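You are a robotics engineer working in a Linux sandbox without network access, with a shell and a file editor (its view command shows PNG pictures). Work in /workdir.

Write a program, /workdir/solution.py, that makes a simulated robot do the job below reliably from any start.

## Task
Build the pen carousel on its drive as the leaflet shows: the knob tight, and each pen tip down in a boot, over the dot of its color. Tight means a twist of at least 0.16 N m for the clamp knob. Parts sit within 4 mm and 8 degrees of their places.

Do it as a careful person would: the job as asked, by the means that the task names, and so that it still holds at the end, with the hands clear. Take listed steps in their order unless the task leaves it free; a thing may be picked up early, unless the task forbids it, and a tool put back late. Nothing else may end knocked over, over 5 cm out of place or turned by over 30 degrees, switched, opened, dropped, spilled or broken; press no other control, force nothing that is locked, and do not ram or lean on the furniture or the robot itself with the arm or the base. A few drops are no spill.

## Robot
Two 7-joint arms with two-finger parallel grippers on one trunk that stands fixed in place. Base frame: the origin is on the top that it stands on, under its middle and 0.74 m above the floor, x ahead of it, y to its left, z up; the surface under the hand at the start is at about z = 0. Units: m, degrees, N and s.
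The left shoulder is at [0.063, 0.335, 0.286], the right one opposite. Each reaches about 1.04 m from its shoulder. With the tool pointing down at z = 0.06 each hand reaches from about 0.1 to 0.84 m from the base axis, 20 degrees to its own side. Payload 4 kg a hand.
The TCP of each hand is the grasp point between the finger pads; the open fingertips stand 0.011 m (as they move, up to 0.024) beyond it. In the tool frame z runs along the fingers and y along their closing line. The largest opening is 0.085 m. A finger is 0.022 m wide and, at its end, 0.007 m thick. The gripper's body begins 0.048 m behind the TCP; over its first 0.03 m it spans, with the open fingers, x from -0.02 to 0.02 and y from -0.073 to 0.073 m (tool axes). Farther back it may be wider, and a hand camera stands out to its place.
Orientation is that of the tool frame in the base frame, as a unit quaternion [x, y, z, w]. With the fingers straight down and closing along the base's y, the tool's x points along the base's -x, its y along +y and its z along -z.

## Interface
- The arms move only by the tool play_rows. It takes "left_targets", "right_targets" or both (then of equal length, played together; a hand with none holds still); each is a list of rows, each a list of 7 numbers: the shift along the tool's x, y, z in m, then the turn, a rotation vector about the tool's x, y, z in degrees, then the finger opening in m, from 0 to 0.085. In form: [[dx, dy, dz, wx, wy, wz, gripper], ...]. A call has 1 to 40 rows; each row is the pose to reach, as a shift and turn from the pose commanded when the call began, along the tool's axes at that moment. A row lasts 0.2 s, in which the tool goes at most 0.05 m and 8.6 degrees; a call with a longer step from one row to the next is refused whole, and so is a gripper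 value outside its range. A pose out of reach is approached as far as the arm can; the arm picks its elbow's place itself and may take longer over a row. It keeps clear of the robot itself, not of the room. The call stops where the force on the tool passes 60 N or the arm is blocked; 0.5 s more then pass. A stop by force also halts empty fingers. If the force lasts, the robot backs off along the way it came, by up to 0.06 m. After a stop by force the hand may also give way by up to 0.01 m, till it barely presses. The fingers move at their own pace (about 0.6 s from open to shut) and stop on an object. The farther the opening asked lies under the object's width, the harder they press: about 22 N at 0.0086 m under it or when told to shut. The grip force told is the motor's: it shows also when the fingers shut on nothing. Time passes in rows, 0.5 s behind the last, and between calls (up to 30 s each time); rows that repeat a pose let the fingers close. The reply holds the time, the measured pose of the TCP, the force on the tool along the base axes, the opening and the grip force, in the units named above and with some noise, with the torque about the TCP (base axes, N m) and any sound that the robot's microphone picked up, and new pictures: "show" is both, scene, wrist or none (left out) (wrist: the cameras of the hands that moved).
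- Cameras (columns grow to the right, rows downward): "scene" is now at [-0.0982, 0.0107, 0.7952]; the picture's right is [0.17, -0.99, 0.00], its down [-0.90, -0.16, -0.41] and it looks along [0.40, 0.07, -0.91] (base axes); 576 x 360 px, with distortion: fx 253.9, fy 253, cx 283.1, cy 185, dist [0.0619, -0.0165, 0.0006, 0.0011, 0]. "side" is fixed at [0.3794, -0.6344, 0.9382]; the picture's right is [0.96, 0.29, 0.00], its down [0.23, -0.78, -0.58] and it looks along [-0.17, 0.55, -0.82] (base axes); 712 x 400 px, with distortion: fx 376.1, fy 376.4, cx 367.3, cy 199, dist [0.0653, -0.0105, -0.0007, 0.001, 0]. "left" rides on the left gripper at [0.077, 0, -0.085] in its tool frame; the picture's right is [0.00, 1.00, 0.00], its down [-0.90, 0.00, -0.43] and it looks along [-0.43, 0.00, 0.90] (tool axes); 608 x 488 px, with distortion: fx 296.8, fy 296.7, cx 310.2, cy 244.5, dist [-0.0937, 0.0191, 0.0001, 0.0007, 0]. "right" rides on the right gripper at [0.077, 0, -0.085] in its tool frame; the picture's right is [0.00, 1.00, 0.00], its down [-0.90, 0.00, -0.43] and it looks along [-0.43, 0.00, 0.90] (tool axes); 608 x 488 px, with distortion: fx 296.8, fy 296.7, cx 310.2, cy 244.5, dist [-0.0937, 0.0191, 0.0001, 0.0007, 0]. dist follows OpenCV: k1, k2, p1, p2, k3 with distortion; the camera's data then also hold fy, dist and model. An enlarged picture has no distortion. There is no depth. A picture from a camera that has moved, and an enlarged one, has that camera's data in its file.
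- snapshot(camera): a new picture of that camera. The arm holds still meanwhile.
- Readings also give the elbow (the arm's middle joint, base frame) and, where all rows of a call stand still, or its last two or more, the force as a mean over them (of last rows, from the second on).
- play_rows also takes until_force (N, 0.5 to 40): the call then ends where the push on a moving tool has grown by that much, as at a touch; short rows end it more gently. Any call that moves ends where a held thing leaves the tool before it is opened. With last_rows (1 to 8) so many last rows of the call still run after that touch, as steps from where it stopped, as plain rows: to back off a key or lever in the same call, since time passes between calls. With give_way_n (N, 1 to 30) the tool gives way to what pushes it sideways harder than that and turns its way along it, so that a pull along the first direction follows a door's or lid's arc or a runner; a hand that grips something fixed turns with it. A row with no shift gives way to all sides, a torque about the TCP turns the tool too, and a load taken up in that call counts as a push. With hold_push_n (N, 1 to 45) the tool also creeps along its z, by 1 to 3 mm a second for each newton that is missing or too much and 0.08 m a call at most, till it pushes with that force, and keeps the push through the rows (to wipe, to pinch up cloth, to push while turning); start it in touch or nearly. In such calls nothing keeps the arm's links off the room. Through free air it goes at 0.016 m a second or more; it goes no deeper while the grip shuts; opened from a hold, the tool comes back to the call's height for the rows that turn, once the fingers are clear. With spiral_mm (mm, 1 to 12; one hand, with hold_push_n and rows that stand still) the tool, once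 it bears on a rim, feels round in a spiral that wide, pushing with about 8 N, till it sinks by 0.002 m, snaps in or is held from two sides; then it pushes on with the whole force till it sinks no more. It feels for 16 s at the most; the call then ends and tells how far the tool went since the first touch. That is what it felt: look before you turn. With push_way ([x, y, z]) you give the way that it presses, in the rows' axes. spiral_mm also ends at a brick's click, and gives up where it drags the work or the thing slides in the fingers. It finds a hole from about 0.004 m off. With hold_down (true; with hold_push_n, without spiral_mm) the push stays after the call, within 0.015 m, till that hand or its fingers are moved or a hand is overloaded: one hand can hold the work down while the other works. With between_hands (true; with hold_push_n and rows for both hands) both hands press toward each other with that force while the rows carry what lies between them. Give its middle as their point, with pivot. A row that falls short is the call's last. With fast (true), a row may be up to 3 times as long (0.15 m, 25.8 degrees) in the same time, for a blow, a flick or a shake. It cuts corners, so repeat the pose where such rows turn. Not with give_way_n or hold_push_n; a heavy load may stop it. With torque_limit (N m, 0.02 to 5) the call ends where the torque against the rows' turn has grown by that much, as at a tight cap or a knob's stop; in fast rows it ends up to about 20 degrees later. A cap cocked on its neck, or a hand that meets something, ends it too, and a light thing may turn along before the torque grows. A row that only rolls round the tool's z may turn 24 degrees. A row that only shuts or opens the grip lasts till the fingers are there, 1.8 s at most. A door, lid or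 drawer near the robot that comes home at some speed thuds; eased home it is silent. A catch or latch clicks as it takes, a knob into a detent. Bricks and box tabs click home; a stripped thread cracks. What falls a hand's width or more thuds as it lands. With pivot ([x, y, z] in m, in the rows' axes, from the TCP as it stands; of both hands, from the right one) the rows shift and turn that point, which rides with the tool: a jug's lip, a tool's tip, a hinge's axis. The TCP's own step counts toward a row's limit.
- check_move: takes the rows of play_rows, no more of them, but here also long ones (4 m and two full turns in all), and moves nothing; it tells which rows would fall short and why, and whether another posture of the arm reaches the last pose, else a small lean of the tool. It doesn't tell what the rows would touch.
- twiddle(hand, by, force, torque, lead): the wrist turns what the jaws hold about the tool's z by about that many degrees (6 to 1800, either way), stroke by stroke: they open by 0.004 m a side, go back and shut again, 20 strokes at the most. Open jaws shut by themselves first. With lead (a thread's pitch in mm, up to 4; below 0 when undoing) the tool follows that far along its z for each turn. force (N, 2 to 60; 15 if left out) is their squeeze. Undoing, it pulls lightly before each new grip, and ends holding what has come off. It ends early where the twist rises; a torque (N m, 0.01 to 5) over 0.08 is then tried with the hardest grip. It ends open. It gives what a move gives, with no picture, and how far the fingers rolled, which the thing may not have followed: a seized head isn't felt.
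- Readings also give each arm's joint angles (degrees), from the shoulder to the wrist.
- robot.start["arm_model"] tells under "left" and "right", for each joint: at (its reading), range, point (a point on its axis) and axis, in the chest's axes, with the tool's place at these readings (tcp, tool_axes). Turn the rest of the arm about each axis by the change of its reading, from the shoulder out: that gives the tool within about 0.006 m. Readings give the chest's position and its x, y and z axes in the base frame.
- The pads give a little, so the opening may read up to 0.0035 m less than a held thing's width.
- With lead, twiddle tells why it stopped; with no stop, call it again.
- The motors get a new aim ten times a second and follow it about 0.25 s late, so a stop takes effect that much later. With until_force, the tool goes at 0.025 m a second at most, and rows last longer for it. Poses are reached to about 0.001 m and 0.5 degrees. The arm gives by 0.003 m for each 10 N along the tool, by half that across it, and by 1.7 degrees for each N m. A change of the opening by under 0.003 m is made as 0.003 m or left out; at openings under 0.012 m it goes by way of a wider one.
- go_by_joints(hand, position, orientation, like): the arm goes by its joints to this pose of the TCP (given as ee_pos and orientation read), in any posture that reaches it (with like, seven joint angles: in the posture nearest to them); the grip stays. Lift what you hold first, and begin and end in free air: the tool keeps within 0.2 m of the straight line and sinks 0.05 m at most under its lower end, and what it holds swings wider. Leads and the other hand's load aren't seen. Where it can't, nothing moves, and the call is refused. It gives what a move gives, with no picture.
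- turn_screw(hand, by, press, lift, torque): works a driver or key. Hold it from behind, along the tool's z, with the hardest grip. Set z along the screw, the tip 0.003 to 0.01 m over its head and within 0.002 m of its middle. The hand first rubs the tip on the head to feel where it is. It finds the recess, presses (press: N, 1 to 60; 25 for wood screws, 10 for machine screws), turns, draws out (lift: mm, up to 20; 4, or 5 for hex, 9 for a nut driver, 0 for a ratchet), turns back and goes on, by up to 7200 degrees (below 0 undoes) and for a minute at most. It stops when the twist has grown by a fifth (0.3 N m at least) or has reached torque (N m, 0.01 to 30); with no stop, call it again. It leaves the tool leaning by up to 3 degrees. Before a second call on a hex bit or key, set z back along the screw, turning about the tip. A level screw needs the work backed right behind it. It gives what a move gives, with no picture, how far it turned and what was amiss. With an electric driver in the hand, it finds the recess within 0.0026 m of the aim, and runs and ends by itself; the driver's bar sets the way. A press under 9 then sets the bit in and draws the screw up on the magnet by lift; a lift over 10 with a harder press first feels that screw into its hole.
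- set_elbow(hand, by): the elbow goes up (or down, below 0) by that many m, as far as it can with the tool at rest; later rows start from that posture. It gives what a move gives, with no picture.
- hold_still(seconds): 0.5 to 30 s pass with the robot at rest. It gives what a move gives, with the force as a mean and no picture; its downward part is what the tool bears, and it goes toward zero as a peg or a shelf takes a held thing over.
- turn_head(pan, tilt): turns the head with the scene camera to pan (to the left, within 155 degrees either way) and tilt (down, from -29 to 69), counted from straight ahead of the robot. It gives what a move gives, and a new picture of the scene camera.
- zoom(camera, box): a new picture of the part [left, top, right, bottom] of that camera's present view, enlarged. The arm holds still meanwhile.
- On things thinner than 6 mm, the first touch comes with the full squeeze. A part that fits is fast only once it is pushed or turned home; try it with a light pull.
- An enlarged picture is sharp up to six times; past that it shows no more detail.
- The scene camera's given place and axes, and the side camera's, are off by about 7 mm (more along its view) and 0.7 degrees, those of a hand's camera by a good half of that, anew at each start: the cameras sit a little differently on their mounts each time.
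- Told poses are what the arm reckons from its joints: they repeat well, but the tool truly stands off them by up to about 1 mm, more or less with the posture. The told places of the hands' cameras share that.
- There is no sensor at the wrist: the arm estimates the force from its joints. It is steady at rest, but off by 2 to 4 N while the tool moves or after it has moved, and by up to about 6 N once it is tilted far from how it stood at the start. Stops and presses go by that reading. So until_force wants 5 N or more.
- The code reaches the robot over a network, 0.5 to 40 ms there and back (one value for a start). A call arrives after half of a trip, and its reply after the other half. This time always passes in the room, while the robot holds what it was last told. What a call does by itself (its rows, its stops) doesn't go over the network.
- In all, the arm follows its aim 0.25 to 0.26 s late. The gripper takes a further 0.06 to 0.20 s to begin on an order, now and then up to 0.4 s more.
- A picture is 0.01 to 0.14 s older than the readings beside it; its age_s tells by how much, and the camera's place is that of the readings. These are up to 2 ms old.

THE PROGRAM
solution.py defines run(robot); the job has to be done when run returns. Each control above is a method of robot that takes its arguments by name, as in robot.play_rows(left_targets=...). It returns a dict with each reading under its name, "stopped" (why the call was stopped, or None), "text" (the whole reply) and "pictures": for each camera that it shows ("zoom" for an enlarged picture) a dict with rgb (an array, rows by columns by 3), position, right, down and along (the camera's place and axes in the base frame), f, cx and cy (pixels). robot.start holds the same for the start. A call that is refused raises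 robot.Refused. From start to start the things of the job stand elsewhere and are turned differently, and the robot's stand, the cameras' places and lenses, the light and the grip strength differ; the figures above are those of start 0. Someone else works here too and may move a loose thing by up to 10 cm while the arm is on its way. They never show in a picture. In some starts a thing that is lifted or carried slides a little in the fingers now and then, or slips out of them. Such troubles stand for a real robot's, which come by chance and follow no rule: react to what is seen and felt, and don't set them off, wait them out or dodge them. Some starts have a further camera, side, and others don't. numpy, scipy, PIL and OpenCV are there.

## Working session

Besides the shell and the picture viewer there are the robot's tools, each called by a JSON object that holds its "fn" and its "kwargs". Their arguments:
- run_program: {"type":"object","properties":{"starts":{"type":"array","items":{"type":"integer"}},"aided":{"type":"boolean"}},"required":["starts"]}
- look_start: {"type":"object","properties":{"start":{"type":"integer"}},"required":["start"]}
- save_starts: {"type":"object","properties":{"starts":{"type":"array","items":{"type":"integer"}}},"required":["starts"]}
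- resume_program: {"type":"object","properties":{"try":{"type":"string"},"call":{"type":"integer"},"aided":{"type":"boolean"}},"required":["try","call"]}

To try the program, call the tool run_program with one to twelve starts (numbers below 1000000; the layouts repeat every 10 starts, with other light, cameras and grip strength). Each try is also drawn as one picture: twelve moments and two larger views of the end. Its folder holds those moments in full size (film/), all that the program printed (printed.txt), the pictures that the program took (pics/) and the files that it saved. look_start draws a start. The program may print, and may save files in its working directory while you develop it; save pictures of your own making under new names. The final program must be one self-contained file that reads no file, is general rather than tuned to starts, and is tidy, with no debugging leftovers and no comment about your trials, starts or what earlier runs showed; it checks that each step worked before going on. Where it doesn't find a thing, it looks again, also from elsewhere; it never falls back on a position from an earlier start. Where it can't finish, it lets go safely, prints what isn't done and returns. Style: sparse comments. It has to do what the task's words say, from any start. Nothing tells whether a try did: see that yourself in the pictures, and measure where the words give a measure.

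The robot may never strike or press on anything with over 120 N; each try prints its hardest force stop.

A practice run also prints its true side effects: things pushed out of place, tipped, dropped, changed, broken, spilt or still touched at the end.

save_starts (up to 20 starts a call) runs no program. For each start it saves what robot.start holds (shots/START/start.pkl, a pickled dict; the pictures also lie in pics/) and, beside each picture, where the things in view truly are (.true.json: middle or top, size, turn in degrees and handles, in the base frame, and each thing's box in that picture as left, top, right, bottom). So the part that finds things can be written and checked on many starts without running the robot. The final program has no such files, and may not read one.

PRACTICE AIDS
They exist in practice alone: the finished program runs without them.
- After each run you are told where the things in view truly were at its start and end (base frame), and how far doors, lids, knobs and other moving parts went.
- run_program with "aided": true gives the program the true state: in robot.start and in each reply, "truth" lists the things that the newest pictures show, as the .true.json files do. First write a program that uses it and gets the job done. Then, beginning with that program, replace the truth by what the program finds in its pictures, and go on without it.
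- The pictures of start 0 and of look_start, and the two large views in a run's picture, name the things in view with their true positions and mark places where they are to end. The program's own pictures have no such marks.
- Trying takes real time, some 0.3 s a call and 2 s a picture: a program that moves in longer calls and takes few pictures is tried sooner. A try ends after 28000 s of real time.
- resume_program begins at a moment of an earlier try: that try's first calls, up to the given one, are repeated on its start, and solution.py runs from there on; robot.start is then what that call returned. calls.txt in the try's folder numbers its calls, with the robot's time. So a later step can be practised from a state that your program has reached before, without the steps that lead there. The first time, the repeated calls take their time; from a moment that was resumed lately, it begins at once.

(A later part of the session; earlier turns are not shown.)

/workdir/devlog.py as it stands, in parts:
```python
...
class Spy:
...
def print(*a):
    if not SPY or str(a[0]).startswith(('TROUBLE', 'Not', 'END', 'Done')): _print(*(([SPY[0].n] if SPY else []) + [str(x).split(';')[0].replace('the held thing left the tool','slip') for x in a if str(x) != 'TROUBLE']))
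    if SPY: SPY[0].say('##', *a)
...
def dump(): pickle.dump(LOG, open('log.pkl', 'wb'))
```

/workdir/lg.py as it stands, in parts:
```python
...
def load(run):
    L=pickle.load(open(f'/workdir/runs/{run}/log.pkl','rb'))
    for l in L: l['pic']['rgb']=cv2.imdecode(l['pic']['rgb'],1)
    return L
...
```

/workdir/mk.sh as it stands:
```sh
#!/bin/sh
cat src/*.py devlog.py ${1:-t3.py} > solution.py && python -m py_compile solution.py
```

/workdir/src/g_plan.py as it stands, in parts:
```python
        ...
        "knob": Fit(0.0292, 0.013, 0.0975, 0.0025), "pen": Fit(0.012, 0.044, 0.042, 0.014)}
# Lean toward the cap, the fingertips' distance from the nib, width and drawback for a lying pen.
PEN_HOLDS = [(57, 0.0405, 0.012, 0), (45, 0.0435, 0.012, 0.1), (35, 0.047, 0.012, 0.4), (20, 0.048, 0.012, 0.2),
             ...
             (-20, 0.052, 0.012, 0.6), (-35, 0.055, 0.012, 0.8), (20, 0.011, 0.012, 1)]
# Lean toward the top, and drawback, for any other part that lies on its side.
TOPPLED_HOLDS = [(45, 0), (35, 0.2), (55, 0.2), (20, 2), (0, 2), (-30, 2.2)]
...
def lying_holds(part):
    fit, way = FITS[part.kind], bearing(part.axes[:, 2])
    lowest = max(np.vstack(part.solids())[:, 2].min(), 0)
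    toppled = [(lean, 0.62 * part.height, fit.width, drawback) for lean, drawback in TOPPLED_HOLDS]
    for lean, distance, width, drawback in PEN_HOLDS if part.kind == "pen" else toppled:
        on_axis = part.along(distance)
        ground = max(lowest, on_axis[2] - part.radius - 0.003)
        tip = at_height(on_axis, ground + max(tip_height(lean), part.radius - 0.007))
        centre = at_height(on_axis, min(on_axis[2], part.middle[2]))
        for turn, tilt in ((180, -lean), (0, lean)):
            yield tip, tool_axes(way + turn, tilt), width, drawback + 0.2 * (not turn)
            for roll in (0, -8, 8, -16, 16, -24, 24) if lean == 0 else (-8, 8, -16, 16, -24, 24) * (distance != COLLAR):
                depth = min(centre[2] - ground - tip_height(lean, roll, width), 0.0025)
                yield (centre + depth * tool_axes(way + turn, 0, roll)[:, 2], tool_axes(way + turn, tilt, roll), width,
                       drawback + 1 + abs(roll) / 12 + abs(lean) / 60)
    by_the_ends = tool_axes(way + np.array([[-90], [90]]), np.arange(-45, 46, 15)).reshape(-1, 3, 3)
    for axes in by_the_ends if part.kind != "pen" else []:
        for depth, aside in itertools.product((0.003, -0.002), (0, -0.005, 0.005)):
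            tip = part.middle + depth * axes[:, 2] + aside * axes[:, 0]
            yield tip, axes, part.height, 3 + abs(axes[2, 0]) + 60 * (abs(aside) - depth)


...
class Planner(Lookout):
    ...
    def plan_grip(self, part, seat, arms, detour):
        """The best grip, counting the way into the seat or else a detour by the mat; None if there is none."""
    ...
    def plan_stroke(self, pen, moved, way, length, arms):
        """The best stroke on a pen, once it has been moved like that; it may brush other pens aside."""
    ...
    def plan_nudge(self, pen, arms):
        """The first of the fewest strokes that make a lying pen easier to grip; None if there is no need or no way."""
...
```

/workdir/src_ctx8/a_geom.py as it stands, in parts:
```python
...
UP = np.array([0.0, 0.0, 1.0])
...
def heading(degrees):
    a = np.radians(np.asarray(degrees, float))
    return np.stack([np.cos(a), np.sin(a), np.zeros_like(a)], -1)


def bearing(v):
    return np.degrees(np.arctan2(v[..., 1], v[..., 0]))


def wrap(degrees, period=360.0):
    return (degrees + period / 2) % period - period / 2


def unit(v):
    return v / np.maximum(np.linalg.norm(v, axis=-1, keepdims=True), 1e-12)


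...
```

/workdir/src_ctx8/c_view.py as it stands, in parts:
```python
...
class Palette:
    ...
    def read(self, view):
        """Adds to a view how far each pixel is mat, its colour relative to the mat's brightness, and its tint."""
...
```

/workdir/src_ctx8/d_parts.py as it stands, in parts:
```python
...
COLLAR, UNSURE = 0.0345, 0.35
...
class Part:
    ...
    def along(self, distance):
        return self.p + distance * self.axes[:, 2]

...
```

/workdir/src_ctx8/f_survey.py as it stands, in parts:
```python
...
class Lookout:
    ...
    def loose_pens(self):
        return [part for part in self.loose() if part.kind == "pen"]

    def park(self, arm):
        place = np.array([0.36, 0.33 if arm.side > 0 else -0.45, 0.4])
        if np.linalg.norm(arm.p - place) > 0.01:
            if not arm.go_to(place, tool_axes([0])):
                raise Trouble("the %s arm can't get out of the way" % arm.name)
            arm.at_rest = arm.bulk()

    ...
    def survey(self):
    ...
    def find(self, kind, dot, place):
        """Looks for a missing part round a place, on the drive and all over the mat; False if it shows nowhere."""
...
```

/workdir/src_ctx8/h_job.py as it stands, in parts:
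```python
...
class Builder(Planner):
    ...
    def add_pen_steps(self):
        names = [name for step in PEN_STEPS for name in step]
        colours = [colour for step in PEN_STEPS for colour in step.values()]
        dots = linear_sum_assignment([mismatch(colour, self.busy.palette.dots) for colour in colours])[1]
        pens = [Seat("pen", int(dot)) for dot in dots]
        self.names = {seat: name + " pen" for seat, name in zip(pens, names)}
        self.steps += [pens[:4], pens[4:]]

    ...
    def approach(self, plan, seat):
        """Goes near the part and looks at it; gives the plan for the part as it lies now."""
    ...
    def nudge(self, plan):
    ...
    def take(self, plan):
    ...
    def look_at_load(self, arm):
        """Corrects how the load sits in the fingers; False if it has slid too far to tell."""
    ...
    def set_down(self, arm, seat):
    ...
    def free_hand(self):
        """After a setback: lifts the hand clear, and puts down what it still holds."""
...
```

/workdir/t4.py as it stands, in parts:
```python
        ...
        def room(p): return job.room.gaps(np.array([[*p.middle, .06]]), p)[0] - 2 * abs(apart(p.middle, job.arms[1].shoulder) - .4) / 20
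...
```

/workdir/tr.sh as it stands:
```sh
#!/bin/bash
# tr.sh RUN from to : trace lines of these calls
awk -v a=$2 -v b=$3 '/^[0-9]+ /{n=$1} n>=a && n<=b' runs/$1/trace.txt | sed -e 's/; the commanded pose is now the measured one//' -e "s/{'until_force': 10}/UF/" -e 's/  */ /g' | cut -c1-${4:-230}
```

```bash
cd /workdir && cat > t6.py <<'EOF'
TESTS=[(0,.0485,24),(0,.021,24),(0,.011,24),(0,COLLAR,24),(0,.058,24),(20,.0175,0),(35,.015,0),(-20,.052,0),(-35,.055,0),(20,.011,0),(45,.0435,16),(57,.0405,16),
 (-57,.028,16),(-40,.024,16),(-20,.0215,16),(20,.011,16),(-35,.055,16),(-20,.052,16),(35,.015,16),(20,.048,16),(20,.011,24),(-20,.052,24),(-20,.0215,24),(45,.0435,24),(-40,.024,24),(35,.047,24)]
def run(robot):
    global PEN_HOLDS, holds, strokes
    robot=Spy(robot); job=Builder(robot); all_holds,plain,plain_strokes=PEN_HOLDS,holds,strokes
    try:
        for arm in job.arms: job.park(arm)
        job.survey(); job.add_pen_steps()
        rng=np.random.default_rng(int(abs(job.drive[0])*1e6)); order=rng.permutation(len(TESTS)); nudger=job.plan_nudge
        job.plan_nudge=lambda *a:None
        for n in order[:16]:
            lean,dist,roll=TESTS[n]
            try:
                job.free_hand()
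                while job.lost: job.find(*job.lost[0]); del job.lost[0]
                PEN_HOLDS=[h for h in all_holds if h[0]==lean and h[1]==dist]
                holds=lambda part:[h for h in plain(part) if abs(abs(math.degrees(math.asin(h[1][2,1])))-roll)<1]
                plans=[job.plan_grip(p,None,job.arms[1:],0) for p in job.loose_pens()]
                plan=min((p for p in plans if p),key=lambda p:p.cost+rng.uniform(0,.7))
                plan=job.approach(plan,None); pitch=plan.part.axes[2,2]; job.take(plan); arm=plan.arm; w=arm.width
                before=arm.load; ok=job.look_at_load(arm)
                print('END',TESTS[n],'pitch %.2f w %.1f'%(pitch,w*1e3),ok,((arm.load.middle-before.middle)*1e3).round(1),round(math.degrees(math.acos(min(1,arm.load.axes[:,2]@before.axes[:,2])))))
                PEN_HOLDS,holds=all_holds,plain
                job.set_down(arm,None)
            except Exception as e:
                print('END',TESTS[n],'FAIL',str(e)[:60]); PEN_HOLDS,holds=all_holds,plain
        for n in range(5):
            side,spin,roll=int(rng.choice([90,-90,180])),int(rng.choice([0,90])),int(rng.choice([20,35]))
            try:
                job.free_hand()
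                while job.lost: job.find(*job.lost[0]); del job.lost[0]
                strokes=lambda pen,way,length:[s for s in plain_strokes(pen,way,length) if abs(abs(math.degrees(math.asin(s[1][2,1])))-roll)<1 and (abs(s[1][:,0]@way)>.7)==(spin==0) and s[1][:,2]@way*sign>-.01]
                sign=rng.choice([-1,1])
                job.plan_nudge=lambda pen,arms:job.plan_stroke(pen,pen,heading(bearing(pen.axes[:,2])+side),.015,arms)
                plans=[job.plan_nudge(p,job.arms[1:]) for p in job.loose_pens()]
                plan=job.approach(min((p for p in plans if p),key=lambda p:p.cost+rng.uniform(0,.7)),None)
                pen=plan.part; a,b=pen.middle,bearing(pen.axes[:,2]); job.nudge(plan)
                print('END stroke',side,spin,roll*sign,'moved %.0f aside %.0f turned %.0f'%((pen.middle-a)@unit(plan.stroke)*1e3,(pen.middle-a)@np.cross(UP,unit(plan.stroke))*1e3,wrap(bearing(pen.axes[:,2])-b)),pen in job.room.parts)
            except Exception as e:
                print('END stroke',side,spin,roll,'FAIL',str(e)[:60])
    finally: dump()
EOF
./mk.sh t6.py
```

```text
(no output)
```

{"fn": "run_program", "kwargs": {"starts": [23,26,28,29,32], "aided": true}}

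```text
start 23: the program ran to its end; ended at 512 s after 292 calls; force stops 0; side effects: none; picture: runs/029_start23/film.png
truly, at the start (base frame, m): carousel wheel middle [0.405, 0.199, 0.012], turned 120.0 degrees; rubber boot middle [0.205, -0.071, 0.01], turned -69.0 degrees; rubber boot middle [0.301, 0.347, 0.01], turned 62.0 degrees; rubber boot middle [0.361, 0.085, 0.01], turned -155.0 degrees; rubber boot middle [0.199, 0.152, 0.01], turned 98.0 degrees; rubber boot middle [0.177, 0.023, 0.01], turned 50.0 degrees; rubber boot middle [0.522, -0.124, 0.01], turned 162.0 degrees; rubber boot middle [0.406, 0.086, 0.01], turned 79.0 degrees; rubber boot middle [0.175, -0.034, 0.01], turned 33.0 degrees; spacer sleeve middle [0.17, -0.339, 0.009], turned -120.0 degrees; pen guide middle [0.464, -0.334, 0.01], turned 136.0 degrees; black plotter pen middle [0.475, -0.042, 0.008], turned 96.0 degrees; red plotter pen middle [0.358, -0.173, 0.008], turned -1.0 degrees; green plotter pen middle [0.322, -0.387, 0.008], turned 129.0 degrees; blue plotter pen middle [0.134, -0.126, 0.008], turned 174.0 degrees; purple plotter pen middle [0.21, -0.416, 0.008], turned 90.0 degrees
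truly, at the end (base frame, m): carousel wheel middle [0.405, 0.199, 0.012], turned 120.0 degrees; rubber boot middle [0.205, -0.071, 0.01], turned -69.0 degrees; rubber boot middle [0.301, 0.347, 0.01], turned 62.0 degrees; rubber boot middle [0.361, 0.085, 0.01], turned -155.0 degrees; rubber boot middle [0.199, 0.152, 0.01], turned 98.0 degrees; rubber boot middle [0.177, 0.023, 0.01], turned 50.0 degrees; rubber boot middle [0.522, -0.124, 0.01], turned 162.0 degrees; rubber boot middle [0.406, 0.086, 0.01], turned 79.0 degrees; rubber boot middle [0.175, -0.034, 0.01], turned 33.0 degrees; spacer sleeve middle [0.17, -0.339, 0.009], turned -120.0 degrees; pen guide middle [0.464, -0.334, 0.01], turned 136.0 degrees; black plotter pen middle [0.463, -0.047, 0.008], turned 56.0 degrees; red plotter pen middle [0.419, -0.173, 0.008], turned 40.0 degrees; green plotter pen middle [0.298, -0.455, 0.008], turned 159.0 degrees; blue plotter pen middle [0.213, 0.277, 0.007], turned -35.0 degrees; purple plotter pen middle [0.2, -0.498, 0.007], turned 86.0 degrees
49 END (35, 0.015, 0) pitch -0.01 w 11.9 True [-1.4 -0.4  0.5] 1
64 END (45, 0.0435, 16) pitch 0.03 w 11.9 True [ 0.4 -0.3 -0.8] 2
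77 END (0, 0.0485, 24) pitch 0.03 w 11.9 True [-1.  -1.2  0.3] 2
91 END (20, 0.0175, 0) pitch 0.14 w 11.9 True [-1.  -0.4  0.5] 3
104 END (20, 0.011, 0) pitch 0.00 w 11.5 True [ 0.5 -0.4 -0.3] 2
115 END (0, 0.011, 24) FAIL the fingers didn't get the green pen
125 END (-57, 0.028, 16) pitch -0.05 w 11.9 True [0.1 0.1 0.7] 2
139 END (20, 0.011, 16) pitch 0.02 w 11.9 True [-0.3  0.6  0.3] 4
152 END (-35, 0.055, 16) pitch -0.01 w 11.9 True [-0.  -0.2 -0. ] 1
164 END (-20, 0.0215, 24) FAIL the fingers didn't get the black pen
174 END (0, 0.021, 24) pitch -0.03 w 11.9 True [-0.1  0.2  0.4] 0
187 END (-20, 0.052, 16) pitch -0.01 w 11.9 True [-0.2 -1.6  0.7] 6
200 END (20, 0.048, 16) pitch 0.13 w 11.9 True [ 0.2 -0.6  0.6] 2
213 END (0, 0.0345, 24) pitch 0.11 w 16.4 True [-0.2 -1.3  1.1] 3
227 END (57, 0.0405, 16) pitch 0.02 w 11.9 True [ 0.3 -0.2 -0.6] 1
241 END (-40, 0.024, 16) FAIL the fingers didn't get the brown pen
253 END stroke 180 90 -20 moved 15 aside 0 turned -0 True
265 END stroke -90 0 -20 moved 16 aside -1 turned -4 True
278 END stroke 180 90 35 moved 14 aside 0 turned -1 True
289 END stroke -90 0 35 moved 14 aside -1 turned -0 True
292 END stroke 90 90 20 FAIL the green pen isn't where it was

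start 26: the program ran to its end; ended at 563 s after 308 calls; force stops 0; side effects: none; picture: runs/029_start26/film.png
truly, at the start (base frame, m): carousel wheel middle [0.072, 0.164, 0.012], turned -149.0 degrees; rubber boot middle [0.477, -0.162, 0.01], turned 3.0 degrees; rubber boot middle [0.336, 0.13, 0.01], turned 59.0 degrees; rubber boot middle [0.455, 0.221, 0.01], turned 32.0 degrees; rubber boot middle [0.415, 0.115, 0.01], turned 111.0 degrees; rubber boot middle [0.339, -0.295, 0.01], turned -8.0 degrees; rubber boot middle [0.252, 0.111, 0.01], turned -81.0 degrees; rubber boot middle [0.238, 0.172, 0.01], turned -88.0 degrees; rubber boot middle [0.198, -0.013, 0.01], turned -164.0 degrees; spacer sleeve middle [0.382, 0.011, 0.009], turned -56.0 degrees; pen guide middle [0.407, -0.461, 0.01], turned 65.0 degrees; black plotter pen middle [0.336, -0.248, 0.008], turned -73.0 degrees; red plotter pen middle [0.462, -0.091, 0.008], turned 71.0 degrees; blue plotter pen middle [0.203, 0.039, 0.008], turned 44.0 degrees; purple plotter pen middle [0.479, -0.275, 0.008], turned -28.0 degrees; orange plotter pen middle [0.114, -0.233, 0.008], turned 133.0 degrees
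truly, at the end (base frame, m): carousel wheel middle [0.072, 0.164, 0.012], turned -149.0 degrees; rubber boot middle [0.477, -0.162, 0.01], turned 3.0 degrees; rubber boot middle [0.336, 0.13, 0.01], turned 59.0 degrees; rubber boot middle [0.455, 0.221, 0.01], turned 32.0 degrees; rubber boot middle [0.415, 0.115, 0.01], turned 111.0 degrees; rubber boot middle [0.339, -0.295, 0.01], turned -8.0 degrees; rubber boot middle [0.252, 0.111, 0.01], turned -81.0 degrees; rubber boot middle [0.238, 0.172, 0.01], turned -88.0 degrees; rubber boot middle [0.198, -0.013, 0.01], turned -164.0 degrees; spacer sleeve middle [0.382, 0.011, 0.009], turned -56.0 degrees; pen guide middle [0.407, -0.461, 0.01], turned 65.0 degrees; black plotter pen middle [0.336, -0.248, 0.008], turned -73.0 degrees; red plotter pen middle [0.468, -0.055, 0.007], turned 145.0 degrees; blue plotter pen middle [0.142, 0.06, 0.007], turned 136.0 degrees; purple plotter pen middle [0.466, -0.371, 0.008], turned 30.0 degrees; orange plotter pen middle [0.106, -0.243, 0.008], turned 135.0 degrees
47 END (0, 0.011, 24) pitch -0.03 w 11.5 True [ 0.8  0.5 -1.1] 2
60 END (-20, 0.052, 16) pitch -0.04 w 11.8 True [ 0.2 -0.2 -0.1] 1
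77 END (-35, 0.055, 0) pitch 0.07 w 11.8 True [-0.3 -0.  -0.1] 3
90 END (20, 0.011, 0) pitch 0.03 w 11.8 True [-0.5 -0.3  0.4] 1
105 END (20, 0.048, 16) pitch 0.15 w 11.8 True [-0.7  0.1  0.5] 3
118 END (0, 0.0345, 24) pitch 0.18 w 16.3 True [-0.8  0.3  0.7] 2
133 END (35, 0.015, 16) pitch 0.02 w 11.8 True [-0.6  0.3 -0.7] 6
148 END (35, 0.015, 0) pitch 0.18 w 11.8 True [ 0.  -0.6  0.5] 5
162 END (-20, 0.052, 0) pitch 0.06 w 11.5 True [-0.3  0.1  0.6] 3
175 END (-20, 0.0215, 16) FAIL the fingers didn't get the purple pen
186 END (45, 0.0435, 16) pitch 0.15 w 11.8 True [-1.9  0.7  3.1] 2
192 END (-57, 0.028, 16) FAIL min() iterable argument is empty
199 END (0, 0.021, 24) pitch 0.04 w 11.8 True [-0.5 -0.7  1.1] 1
215 END (-40, 0.024, 24) FAIL the fingers didn't get the red pen
224 END (20, 0.0175, 0) pitch 0.12 w 11.8 True [-0.8  0.5  0.5] 1
241 END (45, 0.0435, 24) pitch 0.15 w 11.8 True [-0.6 -0.1  1.5] 4
259 END stroke 90 0 35 moved 21 aside 2 turned 21 True
271 END stroke 90 0 35 moved 21 aside 3 turned 18 True
282 END stroke -90 90 -20 moved 13 aside -0 turned -3 True
296 END stroke 180 90 35 moved 13 aside 2 turned 0 True
308 END stroke 90 90 -20 moved 13 aside 0 turned 3 True

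start 28: the program ran to its end; ended at 576 s after 313 calls; force stops 0; side effects: none; picture: runs/029_start28/film.png
truly, at the start (base frame, m): carousel wheel middle [0.392, 0.195, 0.012], turned 167.0 degrees; rubber boot middle [0.25, 0.142, 0.01], turned -14.0 degrees; rubber boot middle [0.287, 0.295, 0.01], turned -151.0 degrees; rubber boot middle [0.151, 0.227, 0.01], turned 110.0 degrees; rubber boot middle [0.092, 0.125, 0.01], turned -53.0 degrees; rubber boot middle [0.182, -0.047, 0.01], turned 15.0 degrees; rubber boot middle [0.547, 0.161, 0.01], turned 64.0 degrees; rubber boot middle [0.395, 0.049, 0.01], turned 84.0 degrees; rubber boot middle [0.297, 0.074, 0.01], turned 3.0 degrees; spacer sleeve middle [0.525, 0.068, 0.009], turned -142.0 degrees; pen guide middle [0.404, -0.296, 0.01], turned 5.0 degrees; black plotter pen middle [0.25, -0.436, 0.008], turned 79.0 degrees; red plotter pen middle [0.161, -0.111, 0.008], turned -8.0 degrees; green plotter pen middle [0.421, -0.437, 0.008], turned 157.0 degrees; blue plotter pen middle [0.514, -0.277, 0.008], turned -176.0 degrees; purple plotter pen middle [0.097, -0.215, 0.008], turned 92.0 degrees
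truly, at the end (base frame, m): carousel wheel middle [0.392, 0.195, 0.012], turned 167.0 degrees; rubber boot middle [0.25, 0.142, 0.01], turned -14.0 degrees; rubber boot middle [0.287, 0.295, 0.01], turned -151.0 degrees; rubber boot middle [0.151, 0.227, 0.01], turned 110.0 degrees; rubber boot middle [0.092, 0.125, 0.01], turned -53.0 degrees; rubber boot middle [0.182, -0.047, 0.01], turned 15.0 degrees; rubber boot middle [0.547, 0.161, 0.01], turned 64.0 degrees; rubber boot middle [0.395, 0.049, 0.01], turned 84.0 degrees; rubber boot middle [0.297, 0.074, 0.01], turned 3.0 degrees; spacer sleeve middle [0.525, 0.068, 0.009], turned -142.0 degrees; pen guide middle [0.404, -0.296, 0.01], turned 5.0 degrees; black plotter pen middle [0.25, -0.436, 0.008], turned 79.0 degrees; red plotter pen middle [0.179, 0.066, 0.008], turned 154.0 degrees; green plotter pen middle [0.325, -0.647, 0.007], turned 162.0 degrees; blue plotter pen middle [0.51, -0.227, 0.008], turned -75.0 degrees; purple plotter pen middle [0.127, -0.18, 0.007], turned 94.0 degrees
48 END (-35, 0.055, 0) FAIL stopped in row 5 (right hand): slip
65 END (-20, 0.052, 24) pitch 0.10 w 11.9 True [ 0.3  0.2 -1. ] 5
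82 END (35, 0.015, 16) pitch 0.03 w 11.9 True [-0.8  0.7  1.4] 2
96 END (-20, 0.052, 0) pitch -0.03 w 11.9 True [ 1.7  1.4 -1.3] 1
111 END (0, 0.011, 24) pitch -0.02 w 11.9 True [ 1.2 -0.4 -1. ] 2
124 END (35, 0.015, 0) pitch 0.20 w 11.9 True [-1.8 -0.2  1.4] 5
137 END (20, 0.0175, 0) pitch 0.03 w 11.9 True [-0.4  1.2  0.9] 2
152 END (20, 0.048, 16) pitch 0.15 w 11.9 True [-1.1  1.1  1. ] 1
165 END (-57, 0.028, 16) pitch 0.00 w 11.9 True [1.2 0.9 1.8] 6
179 END (20, 0.011, 24) FAIL the fingers didn't get the purple pen
186 END (-40, 0.024, 24) FAIL the fingers didn't get the blue pen
195 END (0, 0.0485, 24) pitch 0.15 w 11.9 True [ 0.4 -0.2  1.1] 5
208 END (-20, 0.0215, 16) pitch 0.03 w 11.5 True [0.1 1.7 0.7] 3
220 END (20, 0.011, 0) FAIL stopped in row 5 (right hand): slip
240 END (45, 0.0435, 24) FAIL the blue pen isn't where it was
260 END (0, 0.021, 24) pitch -0.06 w 11.5 True [ 0.7  1.2 -0.5] 3
277 END stroke 180 90 20 moved 17 aside -0 turned -1 True
288 END stroke -90 90 -20 moved 14 aside -0 turned -2 True
299 END stroke -90 90 -20 moved 13 aside -1 turned -1 True
312 END stroke 180 90 35 moved 12 aside 1 turned 1 True
313 END stroke 90 90 35 FAIL min() iterable argument is empty

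start 29: the program ran to its end; ended at 565 s after 306 calls; force stops 0; side effects: none; picture: runs/029_start29/film.png
truly, at the start (base frame, m): carousel wheel middle [0.466, 0.274, 0.012], turned -86.0 degrees; rubber boot middle [0.253, 0.186, 0.01], turned -47.0 degrees; rubber boot middle [0.433, 0.078, 0.01], turned -55.0 degrees; rubber boot middle [0.353, 0.104, 0.01], turned 38.0 degrees; rubber boot middle [0.295, 0.3, 0.01], turned 9.0 degrees; rubber boot middle [0.287, -0.126, 0.01], turned 14.0 degrees; rubber boot middle [0.358, -0.177, 0.01], turned -98.0 degrees; rubber boot middle [0.213, 0.114, 0.01], turned -35.0 degrees; rubber boot middle [0.201, 0.016, 0.01], turned 41.0 degrees; spacer sleeve middle [0.42, 0.157, 0.009], turned -129.0 degrees; pen guide middle [0.452, -0.418, 0.01], turned -63.0 degrees; black plotter pen middle [0.212, -0.374, 0.008], turned -74.0 degrees; red plotter pen middle [0.374, -0.124, 0.008], turned 52.0 degrees; green plotter pen middle [0.409, -0.073, 0.008], turned 154.0 degrees; blue plotter pen middle [0.481, -0.131, 0.008], turned -21.0 degrees; purple plotter pen middle [0.136, -0.219, 0.008], turned -90.0 degrees
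truly, at the end (base frame, m): carousel wheel middle [0.466, 0.274, 0.012], turned -86.0 degrees; rubber boot middle [0.253, 0.186, 0.01], turned -47.0 degrees; rubber boot middle [0.433, 0.078, 0.01], turned -55.0 degrees; rubber boot middle [0.353, 0.104, 0.01], turned 38.0 degrees; rubber boot middle [0.295, 0.3, 0.01], turned 9.0 degrees; rubber boot middle [0.287, -0.126, 0.01], turned 14.0 degrees; rubber boot middle [0.358, -0.177, 0.01], turned -98.0 degrees; rubber boot middle [0.213, 0.114, 0.01], turned -35.0 degrees; rubber boot middle [0.201, 0.016, 0.01], turned 41.0 degrees; spacer sleeve middle [0.42, 0.157, 0.009], turned -129.0 degrees; pen guide middle [0.452, -0.418, 0.01], turned -63.0 degrees; black plotter pen middle [0.158, -0.119, 0.007], turned -83.0 degrees; red plotter pen middle [0.374, -0.124, 0.008], turned 52.0 degrees; green plotter pen middle [0.409, -0.073, 0.008], turned 154.0 degrees; blue plotter pen middle [0.315, -0.478, 0.007], turned 121.0 degrees; purple plotter pen middle [0.163, -0.471, 0.007], turned -124.0 degrees
47 END (20, 0.011, 24) pitch 0.03 w 11.9 True [ 0.7 -0.6  0.4] 2
61 END (57, 0.0405, 16) pitch 0.17 w 11.9 True [ 0.7 -0.5 -0.2] 6
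76 END (0, 0.0485, 24) pitch -0.03 w 11.9 True [-0.3 -0.8  1.3] 1
91 END (-35, 0.055, 0) pitch -0.01 w 11.9 True [ 0.6 -0.1 -0.6] 1
97 END (-57, 0.028, 16) FAIL min() iterable argument is empty
104 END (20, 0.011, 16) pitch 0.17 w 11.9 True [-0.1  0.4  0.1] 3
121 END (-20, 0.0215, 24) pitch -0.02 w 10.7 True [ 0.2 -0.1  0.7] 1
136 END (-35, 0.055, 16) pitch 0.12 w 11.9 True [ 0.7  0.8 -0.3] 1
149 END (0, 0.058, 24) pitch 0.16 w 11.9 True [-0.6  1.   0.8] 2
162 END (0, 0.0345, 24) pitch -0.09 w 16.5 True [0.1 0.  0.9] 4
175 END (-20, 0.052, 24) pitch -0.01 w 11.9 True [-0.7 -0.2  0.5] 3
191 END (35, 0.015, 0) pitch 0.15 w 11.9 True [-0.2 -1.7  1. ] 2
204 END (20, 0.0175, 0) pitch 0.12 w 11.9 True [-0.2 -1.5  0.2] 1
217 END (0, 0.011, 24) pitch -0.05 w 11.3 True [0.3 0.1 0.3] 0
232 END (35, 0.015, 16) pitch 0.03 w 11.9 True [-0.5 -0.6  0.7] 3
245 END (20, 0.011, 0) pitch 0.16 w 11.9 True [ 0.4 -0.5 -0. ] 4
261 END stroke -90 0 35 moved 14 aside -1 turned -0 True
272 END stroke 90 90 -20 moved 12 aside 1 turned 4 True
283 END stroke -90 0 20 moved 14 aside 0 turned -0 True
294 END stroke -90 0 35 moved 13 aside -0 turned -0 True
305 END stroke -90 0 35 moved 14 aside 1 turned -1 True

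start 32: the program ran to its end; ended at 595 s after 300 calls; force stops 0; side effects: none; picture: runs/029_start32/film.png
truly, at the start (base frame, m): carousel wheel middle [0.418, 0.095, 0.012], turned 53.0 degrees; rubber boot middle [0.321, 0.219, 0.01], turned -48.0 degrees; rubber boot middle [0.466, -0.138, 0.01], turned -119.0 degrees; rubber boot middle [0.12, 0.231, 0.01], turned 18.0 degrees; rubber boot middle [0.131, 0.032, 0.01], turned -72.0 degrees; rubber boot middle [0.362, 0.27, 0.01], turned -86.0 degrees; rubber boot middle [0.185, -0.185, 0.01], turned 38.0 degrees; rubber boot middle [0.216, 0.107, 0.01], turned -110.0 degrees; rubber boot middle [0.21, 0.048, 0.01], turned -127.0 degrees; spacer sleeve middle [0.018, -0.201, 0.009], turned 18.0 degrees; pen guide middle [0.321, -0.263, 0.01], turned -179.0 degrees; black plotter pen middle [0.37, -0.159, 0.008], turned -32.0 degrees; red plotter pen middle [0.405, -0.083, 0.008], turned -122.0 degrees; green plotter pen middle [0.176, -0.099, 0.008], turned -15.0 degrees; blue plotter pen middle [0.387, -0.358, 0.008], turned -118.0 degrees; purple plotter pen middle [0.342, -0.447, 0.008], turned 165.0 degrees
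truly, at the end (base frame, m): carousel wheel middle [0.418, 0.095, 0.012], turned 53.0 degrees; rubber boot middle [0.321, 0.219, 0.01], turned -48.0 degrees; rubber boot middle [0.466, -0.138, 0.01], turned -119.0 degrees; rubber boot middle [0.12, 0.231, 0.01], turned 18.0 degrees; rubber boot middle [0.131, 0.032, 0.01], turned -72.0 degrees; rubber boot middle [0.362, 0.27, 0.01], turned -86.0 degrees; rubber boot middle [0.185, -0.185, 0.01], turned 38.0 degrees; rubber boot middle [0.216, 0.107, 0.01], turned -110.0 degrees; rubber boot middle [0.21, 0.048, 0.01], turned -127.0 degrees; spacer sleeve middle [0.018, -0.201, 0.009], turned 18.0 degrees; pen guide middle [0.322, -0.255, 0.01], turned -170.0 degrees; black plotter pen middle [0.344, -0.21, 0.011], turned 11.0 degrees; red plotter pen middle [0.491, -0.479, 0.008], turned -90.0 degrees; green plotter pen middle [0.176, -0.099, 0.008], turned -15.0 degrees; blue plotter pen middle [0.415, -0.435, 0.008], turned 92.0 degrees; purple plotter pen middle [0.349, -0.448, 0.008], turned -34.0 degrees
48 END (35, 0.047, 24) FAIL the fingers didn't get the brown pen
57 END (45, 0.0435, 24) pitch 0.04 w 12.0 True [-0.4  0.1 -1.2] 3
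78 END (20, 0.011, 0) pitch 0.01 w 11.7 True [-0.  -0.4  0.2] 3
91 END (0, 0.0485, 24) pitch -0.04 w 12.0 True [-0.5 -0.1  0.3] 1
104 END (35, 0.015, 0) pitch -0.02 w 11.7 True [-0.7 -1.1 -0.4] 5
119 END (0, 0.0345, 24) pitch -0.03 w 16.1 True [-1.2 -1.1  1.6] 1
134 END (-20, 0.0215, 16) pitch 0.11 w 10.4 True [ 0.5 -0.8  0. ] 3
147 END (20, 0.0175, 0) pitch 0.13 w 11.7 True [-3.3 -0.8  3.2] 6
156 END (-57, 0.028, 16) FAIL there is no good grip on the brown pen
164 END (0, 0.011, 24) pitch -0.02 w 11.7 True [ 0.5 -1.  -0.3] 7
177 END (-40, 0.024, 16) pitch -0.04 w 11.7 True [-0.4  0.3  1.2] 2
189 END (-20, 0.0215, 24) FAIL the fingers didn't get the black pen
200 END (57, 0.0405, 16) pitch 0.16 w 12.0 True [-0.2 -0.2 -0.2] 1
209 END (-35, 0.055, 16) FAIL min() iterable argument is empty
217 END (0, 0.021, 24) pitch 0.08 w 12.0 True [ 0.3 -0.9 -0.7] 1
225 END (20, 0.048, 16) FAIL the black pen isn't where it was
246 END stroke 180 0 -35 moved 15 aside 0 turned -0 True
257 END stroke 90 90 20 moved 15 aside 0 turned 0 False
276 END stroke 180 90 35 moved 16 aside 5 turned 9 True
287 END stroke 180 90 -20 moved 15 aside 1 turned 2 True
298 END stroke 180 90 -20 moved 15 aside 0 turned 1 True
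```

```bash
cd /workdir && ./tr.sh 029_start23 278 292 150 | grep -v "^[0-9]* play\|go_b"; echo; ./tr.sh 029_start32 246 266 150| grep -v "^[0-9]* play\|go_b"; echo; ./tr.sh 029_start32 40 48 190; ./tr.sh 029_start28 40 56 190
```

```text
278 zoom r [277, 148, 438, 278] # 55
## track pen [0.0033 0.8651 0. ] 0.89 0.89 
## END stroke 180 90 35 moved 14 aside 0 turned -1 True
281 zoom r [218, 118, 406, 269] # 56
## track pen [-3.0058 -3.9968 0. ] 0.51 0.96 
## colour 0 [0.38 3.08 2.62 3.76 0.95 1.66 4. 1.82]
## nudge 0 right cost 1.6 [ 0.207 -0.484 0.0082] 0.015 [-0.0017 -0.0179 0. ] [ 0.2231 -0.4628 0.0249] 0
289 zoom r [215, 92, 409, 248] # 57
## track pen [-0.4388 1.4385 0. ] 0.95 0.95 
## END stroke -90 0 35 moved 14 aside -1 turned -0 True
292 zoom r [245, 152, 421, 293] # 58
## track pen [-5.4167 0.3939 0. ] 0.09 0.1 
## END stroke 90 90 20 FAIL the green pen isn't where it was

246 zoom r [216, 77, 408, 232] # 51
## track pen [-0.0633 0.0632 0. ] 0.94 0.94 
## END stroke 180 0 -35 moved 15 aside 0 turned -0 True
249 zoom r [247, 155, 418, 293] # 52
## track pen [ 0.0493 -0.0989 0. ] 0.98 0.98 
## colour 7 [1.84 4.6 3.47 3.89 0.84 3.41 2.18 0.17]
## nudge 7 right cost 0.9 [ 0.4065 -0.3958 0.0082] 0.015 [ 0.0005 -0.018 0. ] [ 0.4058 -0.3704 0.0267] 0
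257 zoom r [267, 153, 435, 287] # 53
## track pen [ 1.2682 -5.2218 -0. ] 0.16 0.23 
## END stroke 90 90 20 moved 15 aside 0 turned 0 False
260 zoom r [124, 0, 484, 290] # 54
262 zoom r [202, 118, 415, 289] # 55
264 zoom r [202, 117, 415, 289] # 56
266 zoom r [201, 118, 414, 289] # 57
## hunt pen 7 [ 0.4082 -0.4352 0.01 ] 3
## locate pen [ 0.4086 -0.435 0.0088] [-1. -0.03 0.02] support 0.83 colour 0.95 open 0.19

40 go_b l 108+22.4 [0.3591 0.3279 0.4002] q [13 -2 13 92 0 91 -1] F [0.5, -1.1, 1.7] w 0.0853 0.1 
41 go_b r 111+3.2 [ 0.4151 -0.2468 0.2034] q [ 3 9 0 120 -18 43 67] F [1.3, 0.6, 0.4] w 0.0853 0.1 
42 go_b r 112+1.3 [ 0.4151 -0.2468 0.1427] q [ 2 16 -1 125 -23 31 72] F [-0.6, -0.1, 1.1] w 0.0853 0.1 
43 zoom r [233, 149, 386, 272] # 18
44 go_b r 117+4.9 [ 0.4207 -0.1326 0.0937] q [52 47 1 94 33 71 -6] F [-1.1, 1.7, -1.0] w 0.0853 0.0 
45 zoom r [228, 165, 391, 295] # 19
## track pen [-2.4268 0.0726 0. ] 0.57 0.89 
## colour 2 [2.62 0.65 0.15 1.06 0.96 1.23 2.48 4.39]
## take pen 2 right cost 4.2 [ 0.4329 -0.2164 0.0082] 0.012 0.024 -32
46 play r 118+1.3 [ 0.4281 -0.1886 0.0654] q [ 50 46 3 106 40 58 -8] F [-1.2, 3.1, 0.4] w 0.0237 0.0 (2, [-20.6, 10.7, 58.2, 24.0]) 
47 play r 120+2.2 [ 0.4284 -0.1888 0.0309] q [ 50 51 4 105 41 54 -11] F [-0.5, 1.6, 1.5] w 0.0237 0.0 (8, [18.3, -14.2, 26.2, 24.0]) UF 
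48 play r 122+1.1 [ 0.4284 -0.1878 0.0307] q [ 50 51 3 105 41 55 -11] F [0.1, 0.4, 0.4] w 0.0036 0.0 (1, [0.0, 0.0, 0.0, 4.0]) 
## END (35, 0.047, 24) FAIL the fingers didn't get the brown pen
40 go_b l 107+22.0 [0.3577 0.3294 0.4005] q [12 -3 12 92 0 91 0] F [-0.5, 0.1, 0.9] w 0.0853 0.0 
41 go_b r 113+5.9 [ 0.1908 -0.1398 0.1433] q [ 35 9 -1 137 -22 41 124] F [-1.1, -1.0, -0.7] w 0.0853 0.2 
42 zoom r [232, 145, 394, 275] # 18
43 go_b r 120+6.9 [ 0.1668 -0.0753 0.0975] q [ 72 40 -1 105 6 70 6] F [0.2, -1.0, 0.3] w 0.0853 0.0 
44 zoom r [213, 128, 415, 290] # 19
## track pen [ 0.0817 -0.0713 0. ] 0.78 0.78 
## colour 5 [1.58 1.45 1.15 2.11 1.32 0.06 3.88 3.54]
## take pen 5 right cost 0.8 [ 0.1616 -0.1179 0.0082] 0.012 0.024 -35
45 play r 121+1.8 [ 0.1607 -0.1246 0.0634] q [ 71 41 -1 116 7 58 4] F [-0.5, -1.6, 1.4] w 0.0241 0.0 (2, [-20.1, -0.0, 56.4, 24.0]) 
46 play r 123+2.1 [ 0.1611 -0.1244 0.0282] q [ 71 46 -1 116 8 54 4] F [0.8, -3.2, 1.5] w 0.0241 0.1 (8, [20.1, 0.0, 28.7, 24.0]) UF 
47 play r 124+1.1 [ 0.1611 -0.1244 0.0282] q [ 71 46 -1 116 8 53 4] F [0.9, -3.1, 1.5] w 0.0119 21.2 (1, [0.0, 0.0, 0.0, 4.0]) 
48 play r 126+1.7 [ 0.1603 -0.1241 0.0981] q [ 70 36 -2 115 7 64 4] F [-0.8, -2.4, -0.4] w 0.004 0.1 (5, [-40.2, 0.0, -57.3, 4.0]) stopped in row 5 (right hand): the held thing left the tool
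## END (-35, 0.055, 0) FAIL stopped in row 5 (right hand): the held thing left the tool;
49 play r 127+0.9 [ 0.1603 -0.1242 0.0981] q [ 70 36 -2 115 7 64 4] F [-0.9, -2.4, -0.4] w 0.0101 0.0 (1, [0.0, 0.0, 0.0, 10.0]) 
50 play r 128+1.3 [ 0.1607 -0.1239 0.1607] q [ 70 28 -2 112 7 74 6] F [0.5, -1.3, 1.0] w 0.0101 0.2 (4, [-35.5, 0.1, -50.7, 10.0]) 
51 go_b r 131+2.3 [ 0.1612 -0.1173 0.2799] q [ 63 -8 0 119 0 69 1] F [0.3, -0.3, -1.2] w 0.0101 0.1 
52 zoom r [124, 0, 484, 290] # 20
53 go_b r 133+2.3 [ 0.2043 -0.051 0.1643] q [ 56 21 2 113 -10 60 -28] F [-1.2, -0.5, 1.5] w 0.0101 0.0 
54 zoom r [199, 112, 425, 293] # 21
55 go_b r 137+3.8 [ 0.1862 -0.101 0.1646] q [ 48 4 5 136 -24 39 -84] F [-0.8, -0.7, 1.7] w 0.0101 0.0 
56 zoom r [200, 113, 425, 294] # 22
```

```bash
cd /workdir && python3 - <<'EOF'
s=open('src/g_plan.py').read()
a=s.index('# Lean toward the cap, the fingertips'); b=s.index('# Lean toward the top, and drawback')
s=s[:a]+'''# Lean toward the cap, the fingertips' distance from the nib, greatest sideways lean and drawback for a lying pen.
PEN_HOLDS = [(57, 0.0405, 16, 0), (45, 0.0435, 16, 0.1), (35, 0.047, 16, 0.4), (20, 0.048, 16, 0.2),
             (0, 0.0485, 24, 0.2), (-20, 0.052, 24, 0.6), (-35, 0.055, 16, 0.8), (0, 0.058, 24, 0.8),
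             (25, COLLAR, 0, 0.1), (0, COLLAR, 24, 0), (-25, COLLAR, 0, 0.1),
             (35, 0.015, 16, 0.8), (20, 0.0175, 24, 0.6), (0, 0.021, 24, 0.1), (-20, 0.0215, 8, 0.1),
             (-40, 0.024, 8, 0.2), (-57, 0.028, 16, 0.3), (20, 0.011, 24, 1), (0, 0.011, 24, 0.8)]
'''+s[b:]
s=s.replace('''    toppled = [(lean, 0.62 * part.height, fit.width, drawback) for lean, drawback in TOPPLED_HOLDS]
    for lean, distance, width, drawback in PEN_HOLDS if part.kind == "pen" else toppled:
        on_axis = part.along(distance)
''','''    toppled = [(lean, 0.62 * part.height, 16 * (lean == 0), drawback) for lean, drawback in TOPPLED_HOLDS]
    for lean, distance, most_roll, drawback in PEN_HOLDS if part.kind == "pen" else toppled:
        on_axis, width = part.along(distance), 2 * part.radius if distance == COLLAR else fit.width
''')
s=s.replace('''            for roll in (0, -8, 8, -16, 16, -24, 24) if lean == 0 else (-8, 8, -16, 16, -24, 24) * (distance != COLLAR):
''','''            for roll in range(-most_roll, most_roll + 1, 8):
''')
open('src/g_plan.py','w').write(s)
EOF
sed -n 8,70p src/g_plan.py
```

```text
        "sleeve": Fit(0.025, 0.006, 0.053, 0.025), "guide": Fit(0.028, 0.009, 0.07, 0.003),
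        "knob": Fit(0.0292, 0.013, 0.0975, 0.0025), "pen": Fit(0.012, 0.044, 0.042, 0.014)}
# Lean toward the cap, the fingertips' distance from the nib, greatest sideways lean and drawback for a lying pen.
PEN_HOLDS = [(57, 0.0405, 16, 0), (45, 0.0435, 16, 0.1), (35, 0.047, 16, 0.4), (20, 0.048, 16, 0.2),
             (0, 0.0485, 24, 0.2), (-20, 0.052, 24, 0.6), (-35, 0.055, 16, 0.8), (0, 0.058, 24, 0.8),
             (25, COLLAR, 0, 0.1), (0, COLLAR, 24, 0), (-25, COLLAR, 0, 0.1),
             (35, 0.015, 16, 0.8), (20, 0.0175, 24, 0.6), (0, 0.021, 24, 0.1), (-20, 0.0215, 8, 0.1),
             (-40, 0.024, 8, 0.2), (-57, 0.028, 16, 0.3), (20, 0.011, 24, 1), (0, 0.011, 24, 0.8)]
# Lean toward the top, and drawback, for any other part that lies on its side.
TOPPLED_HOLDS = [(45, 0), (35, 0.2), (55, 0.2), (20, 2), (0, 2), (-30, 2.2)]
BACK_OFF, CARRY, HOVER = 0.085, 0.07, 0.125


def tip_height(tilt, roll=0, opening=0.0):
    """The middle of the fingertips over the ground, with their lowest corner just clear of it."""
    return 0.0015 + np.sin(np.radians(np.abs([tilt, roll]))) @ [0.011, opening / 2 + 0.005]


def standing_holds(part):
    fit, inverted = FITS[part.kind], part.axes[2, 2] < 0
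    stand = part.flipped() if inverted else part
    leans = [(-45, 0), (45, 0)] if inverted else [(tilt, 0) for tilt in (0, -15, 15, -30, 30)]
    for tilt, aside in leans + [(0, -0.005), (0, 0.005)]:
        tip = stand.along(max(part.height / 2 if inverted and tilt else fit.hold, tip_height(tilt)))
        for axes in stand.axes @ tool_axes(np.arange(0, 360, 15), tilt):
            yield tip + aside * axes[:, 0], axes, fit.width, abs(tilt) / 25 + abs(aside) * (700 if inverted else 200)


def lying_holds(part):
    fit, way = FITS[part.kind], bearing(part.axes[:, 2])
    lowest = max(np.vstack(part.solids())[:, 2].min(), 0)
    toppled = [(lean, 0.62 * part.height, 16 * (lean == 0), drawback) for lean, drawback in TOPPLED_HOLDS]
    for lean, distance, most_roll, drawback in PEN_HOLDS if part.kind == "pen" else toppled:
        on_axis, width = part.along(distance), 2 * part.radius if distance == COLLAR else fit.width
        ground = max(lowest, on_axis[2] - part.radius - 0.003)
        tip = at_height(on_axis, ground + max(tip_height(lean), part.radius - 0.007))
        centre = at_height(on_axis, min(on_axis[2], part.middle[2]))
        for turn, tilt in ((180, -lean), (0, lean)):
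            yield tip, tool_axes(way + turn, tilt), width, drawback + 0.2 * (not turn)
            for roll in range(-most_roll, most_roll + 1, 8):
                depth = min(centre[2] - ground - tip_height(lean, roll, width), 0.0025)
                yield (centre + depth * tool_axes(way + turn, 0, roll)[:, 2], tool_axes(way + turn, tilt, roll), width,
                       drawback + 1 + abs(roll) / 12 + abs(lean) / 60)
    by_the_ends = tool_axes(way + np.array([[-90], [90]]), np.arange(-45, 46, 15)).reshape(-1, 3, 3)
    for axes in by_the_ends if part.kind != "pen" else []:
        for depth, aside in itertools.product((0.003, -0.002), (0, -0.005, 0.005)):
            tip = part.middle + depth * axes[:, 2] + aside * axes[:, 0]
            yield tip, axes, part.height, 3 + abs(axes[2, 0]) + 60 * (abs(aside) - depth)


def holds(part):
    """Ways to take a resting part: the middle of the fingertips, tool axes, width and drawback."""
    return list(standing_holds(part) if abs(part.axes[2, 2]) > 0.77 else lying_holds(part))


def strokes(pen, way, length):
    """Ways to push a lying pen with the shut fingers, or to roll it under them: TCP, tool axes, stroke and drawback."""
    rear = pen.middle - way * ((pen.middle - np.vstack(pen.solids())) @ way).max()
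    leans = [(tilt, 0) for tilt in range(-45, 46, 15)] + [(0, roll) for roll in (-35, -20, 20, 35)]
    for spin, (tilt, roll) in itertools.product(range(0, 360, 90), leans):
        axes = tool_axes(bearing(way) + spin, tilt, roll)
        for rise, aside in itertools.product((0.0005, 0.005), (0, -0.004, 0.004, -0.009, 0.009)):
            p = at_height(rear, tip_height(tilt, roll) + rise) + aside * np.cross(UP, way) - fingertip(0) * axes[:, 2]
```

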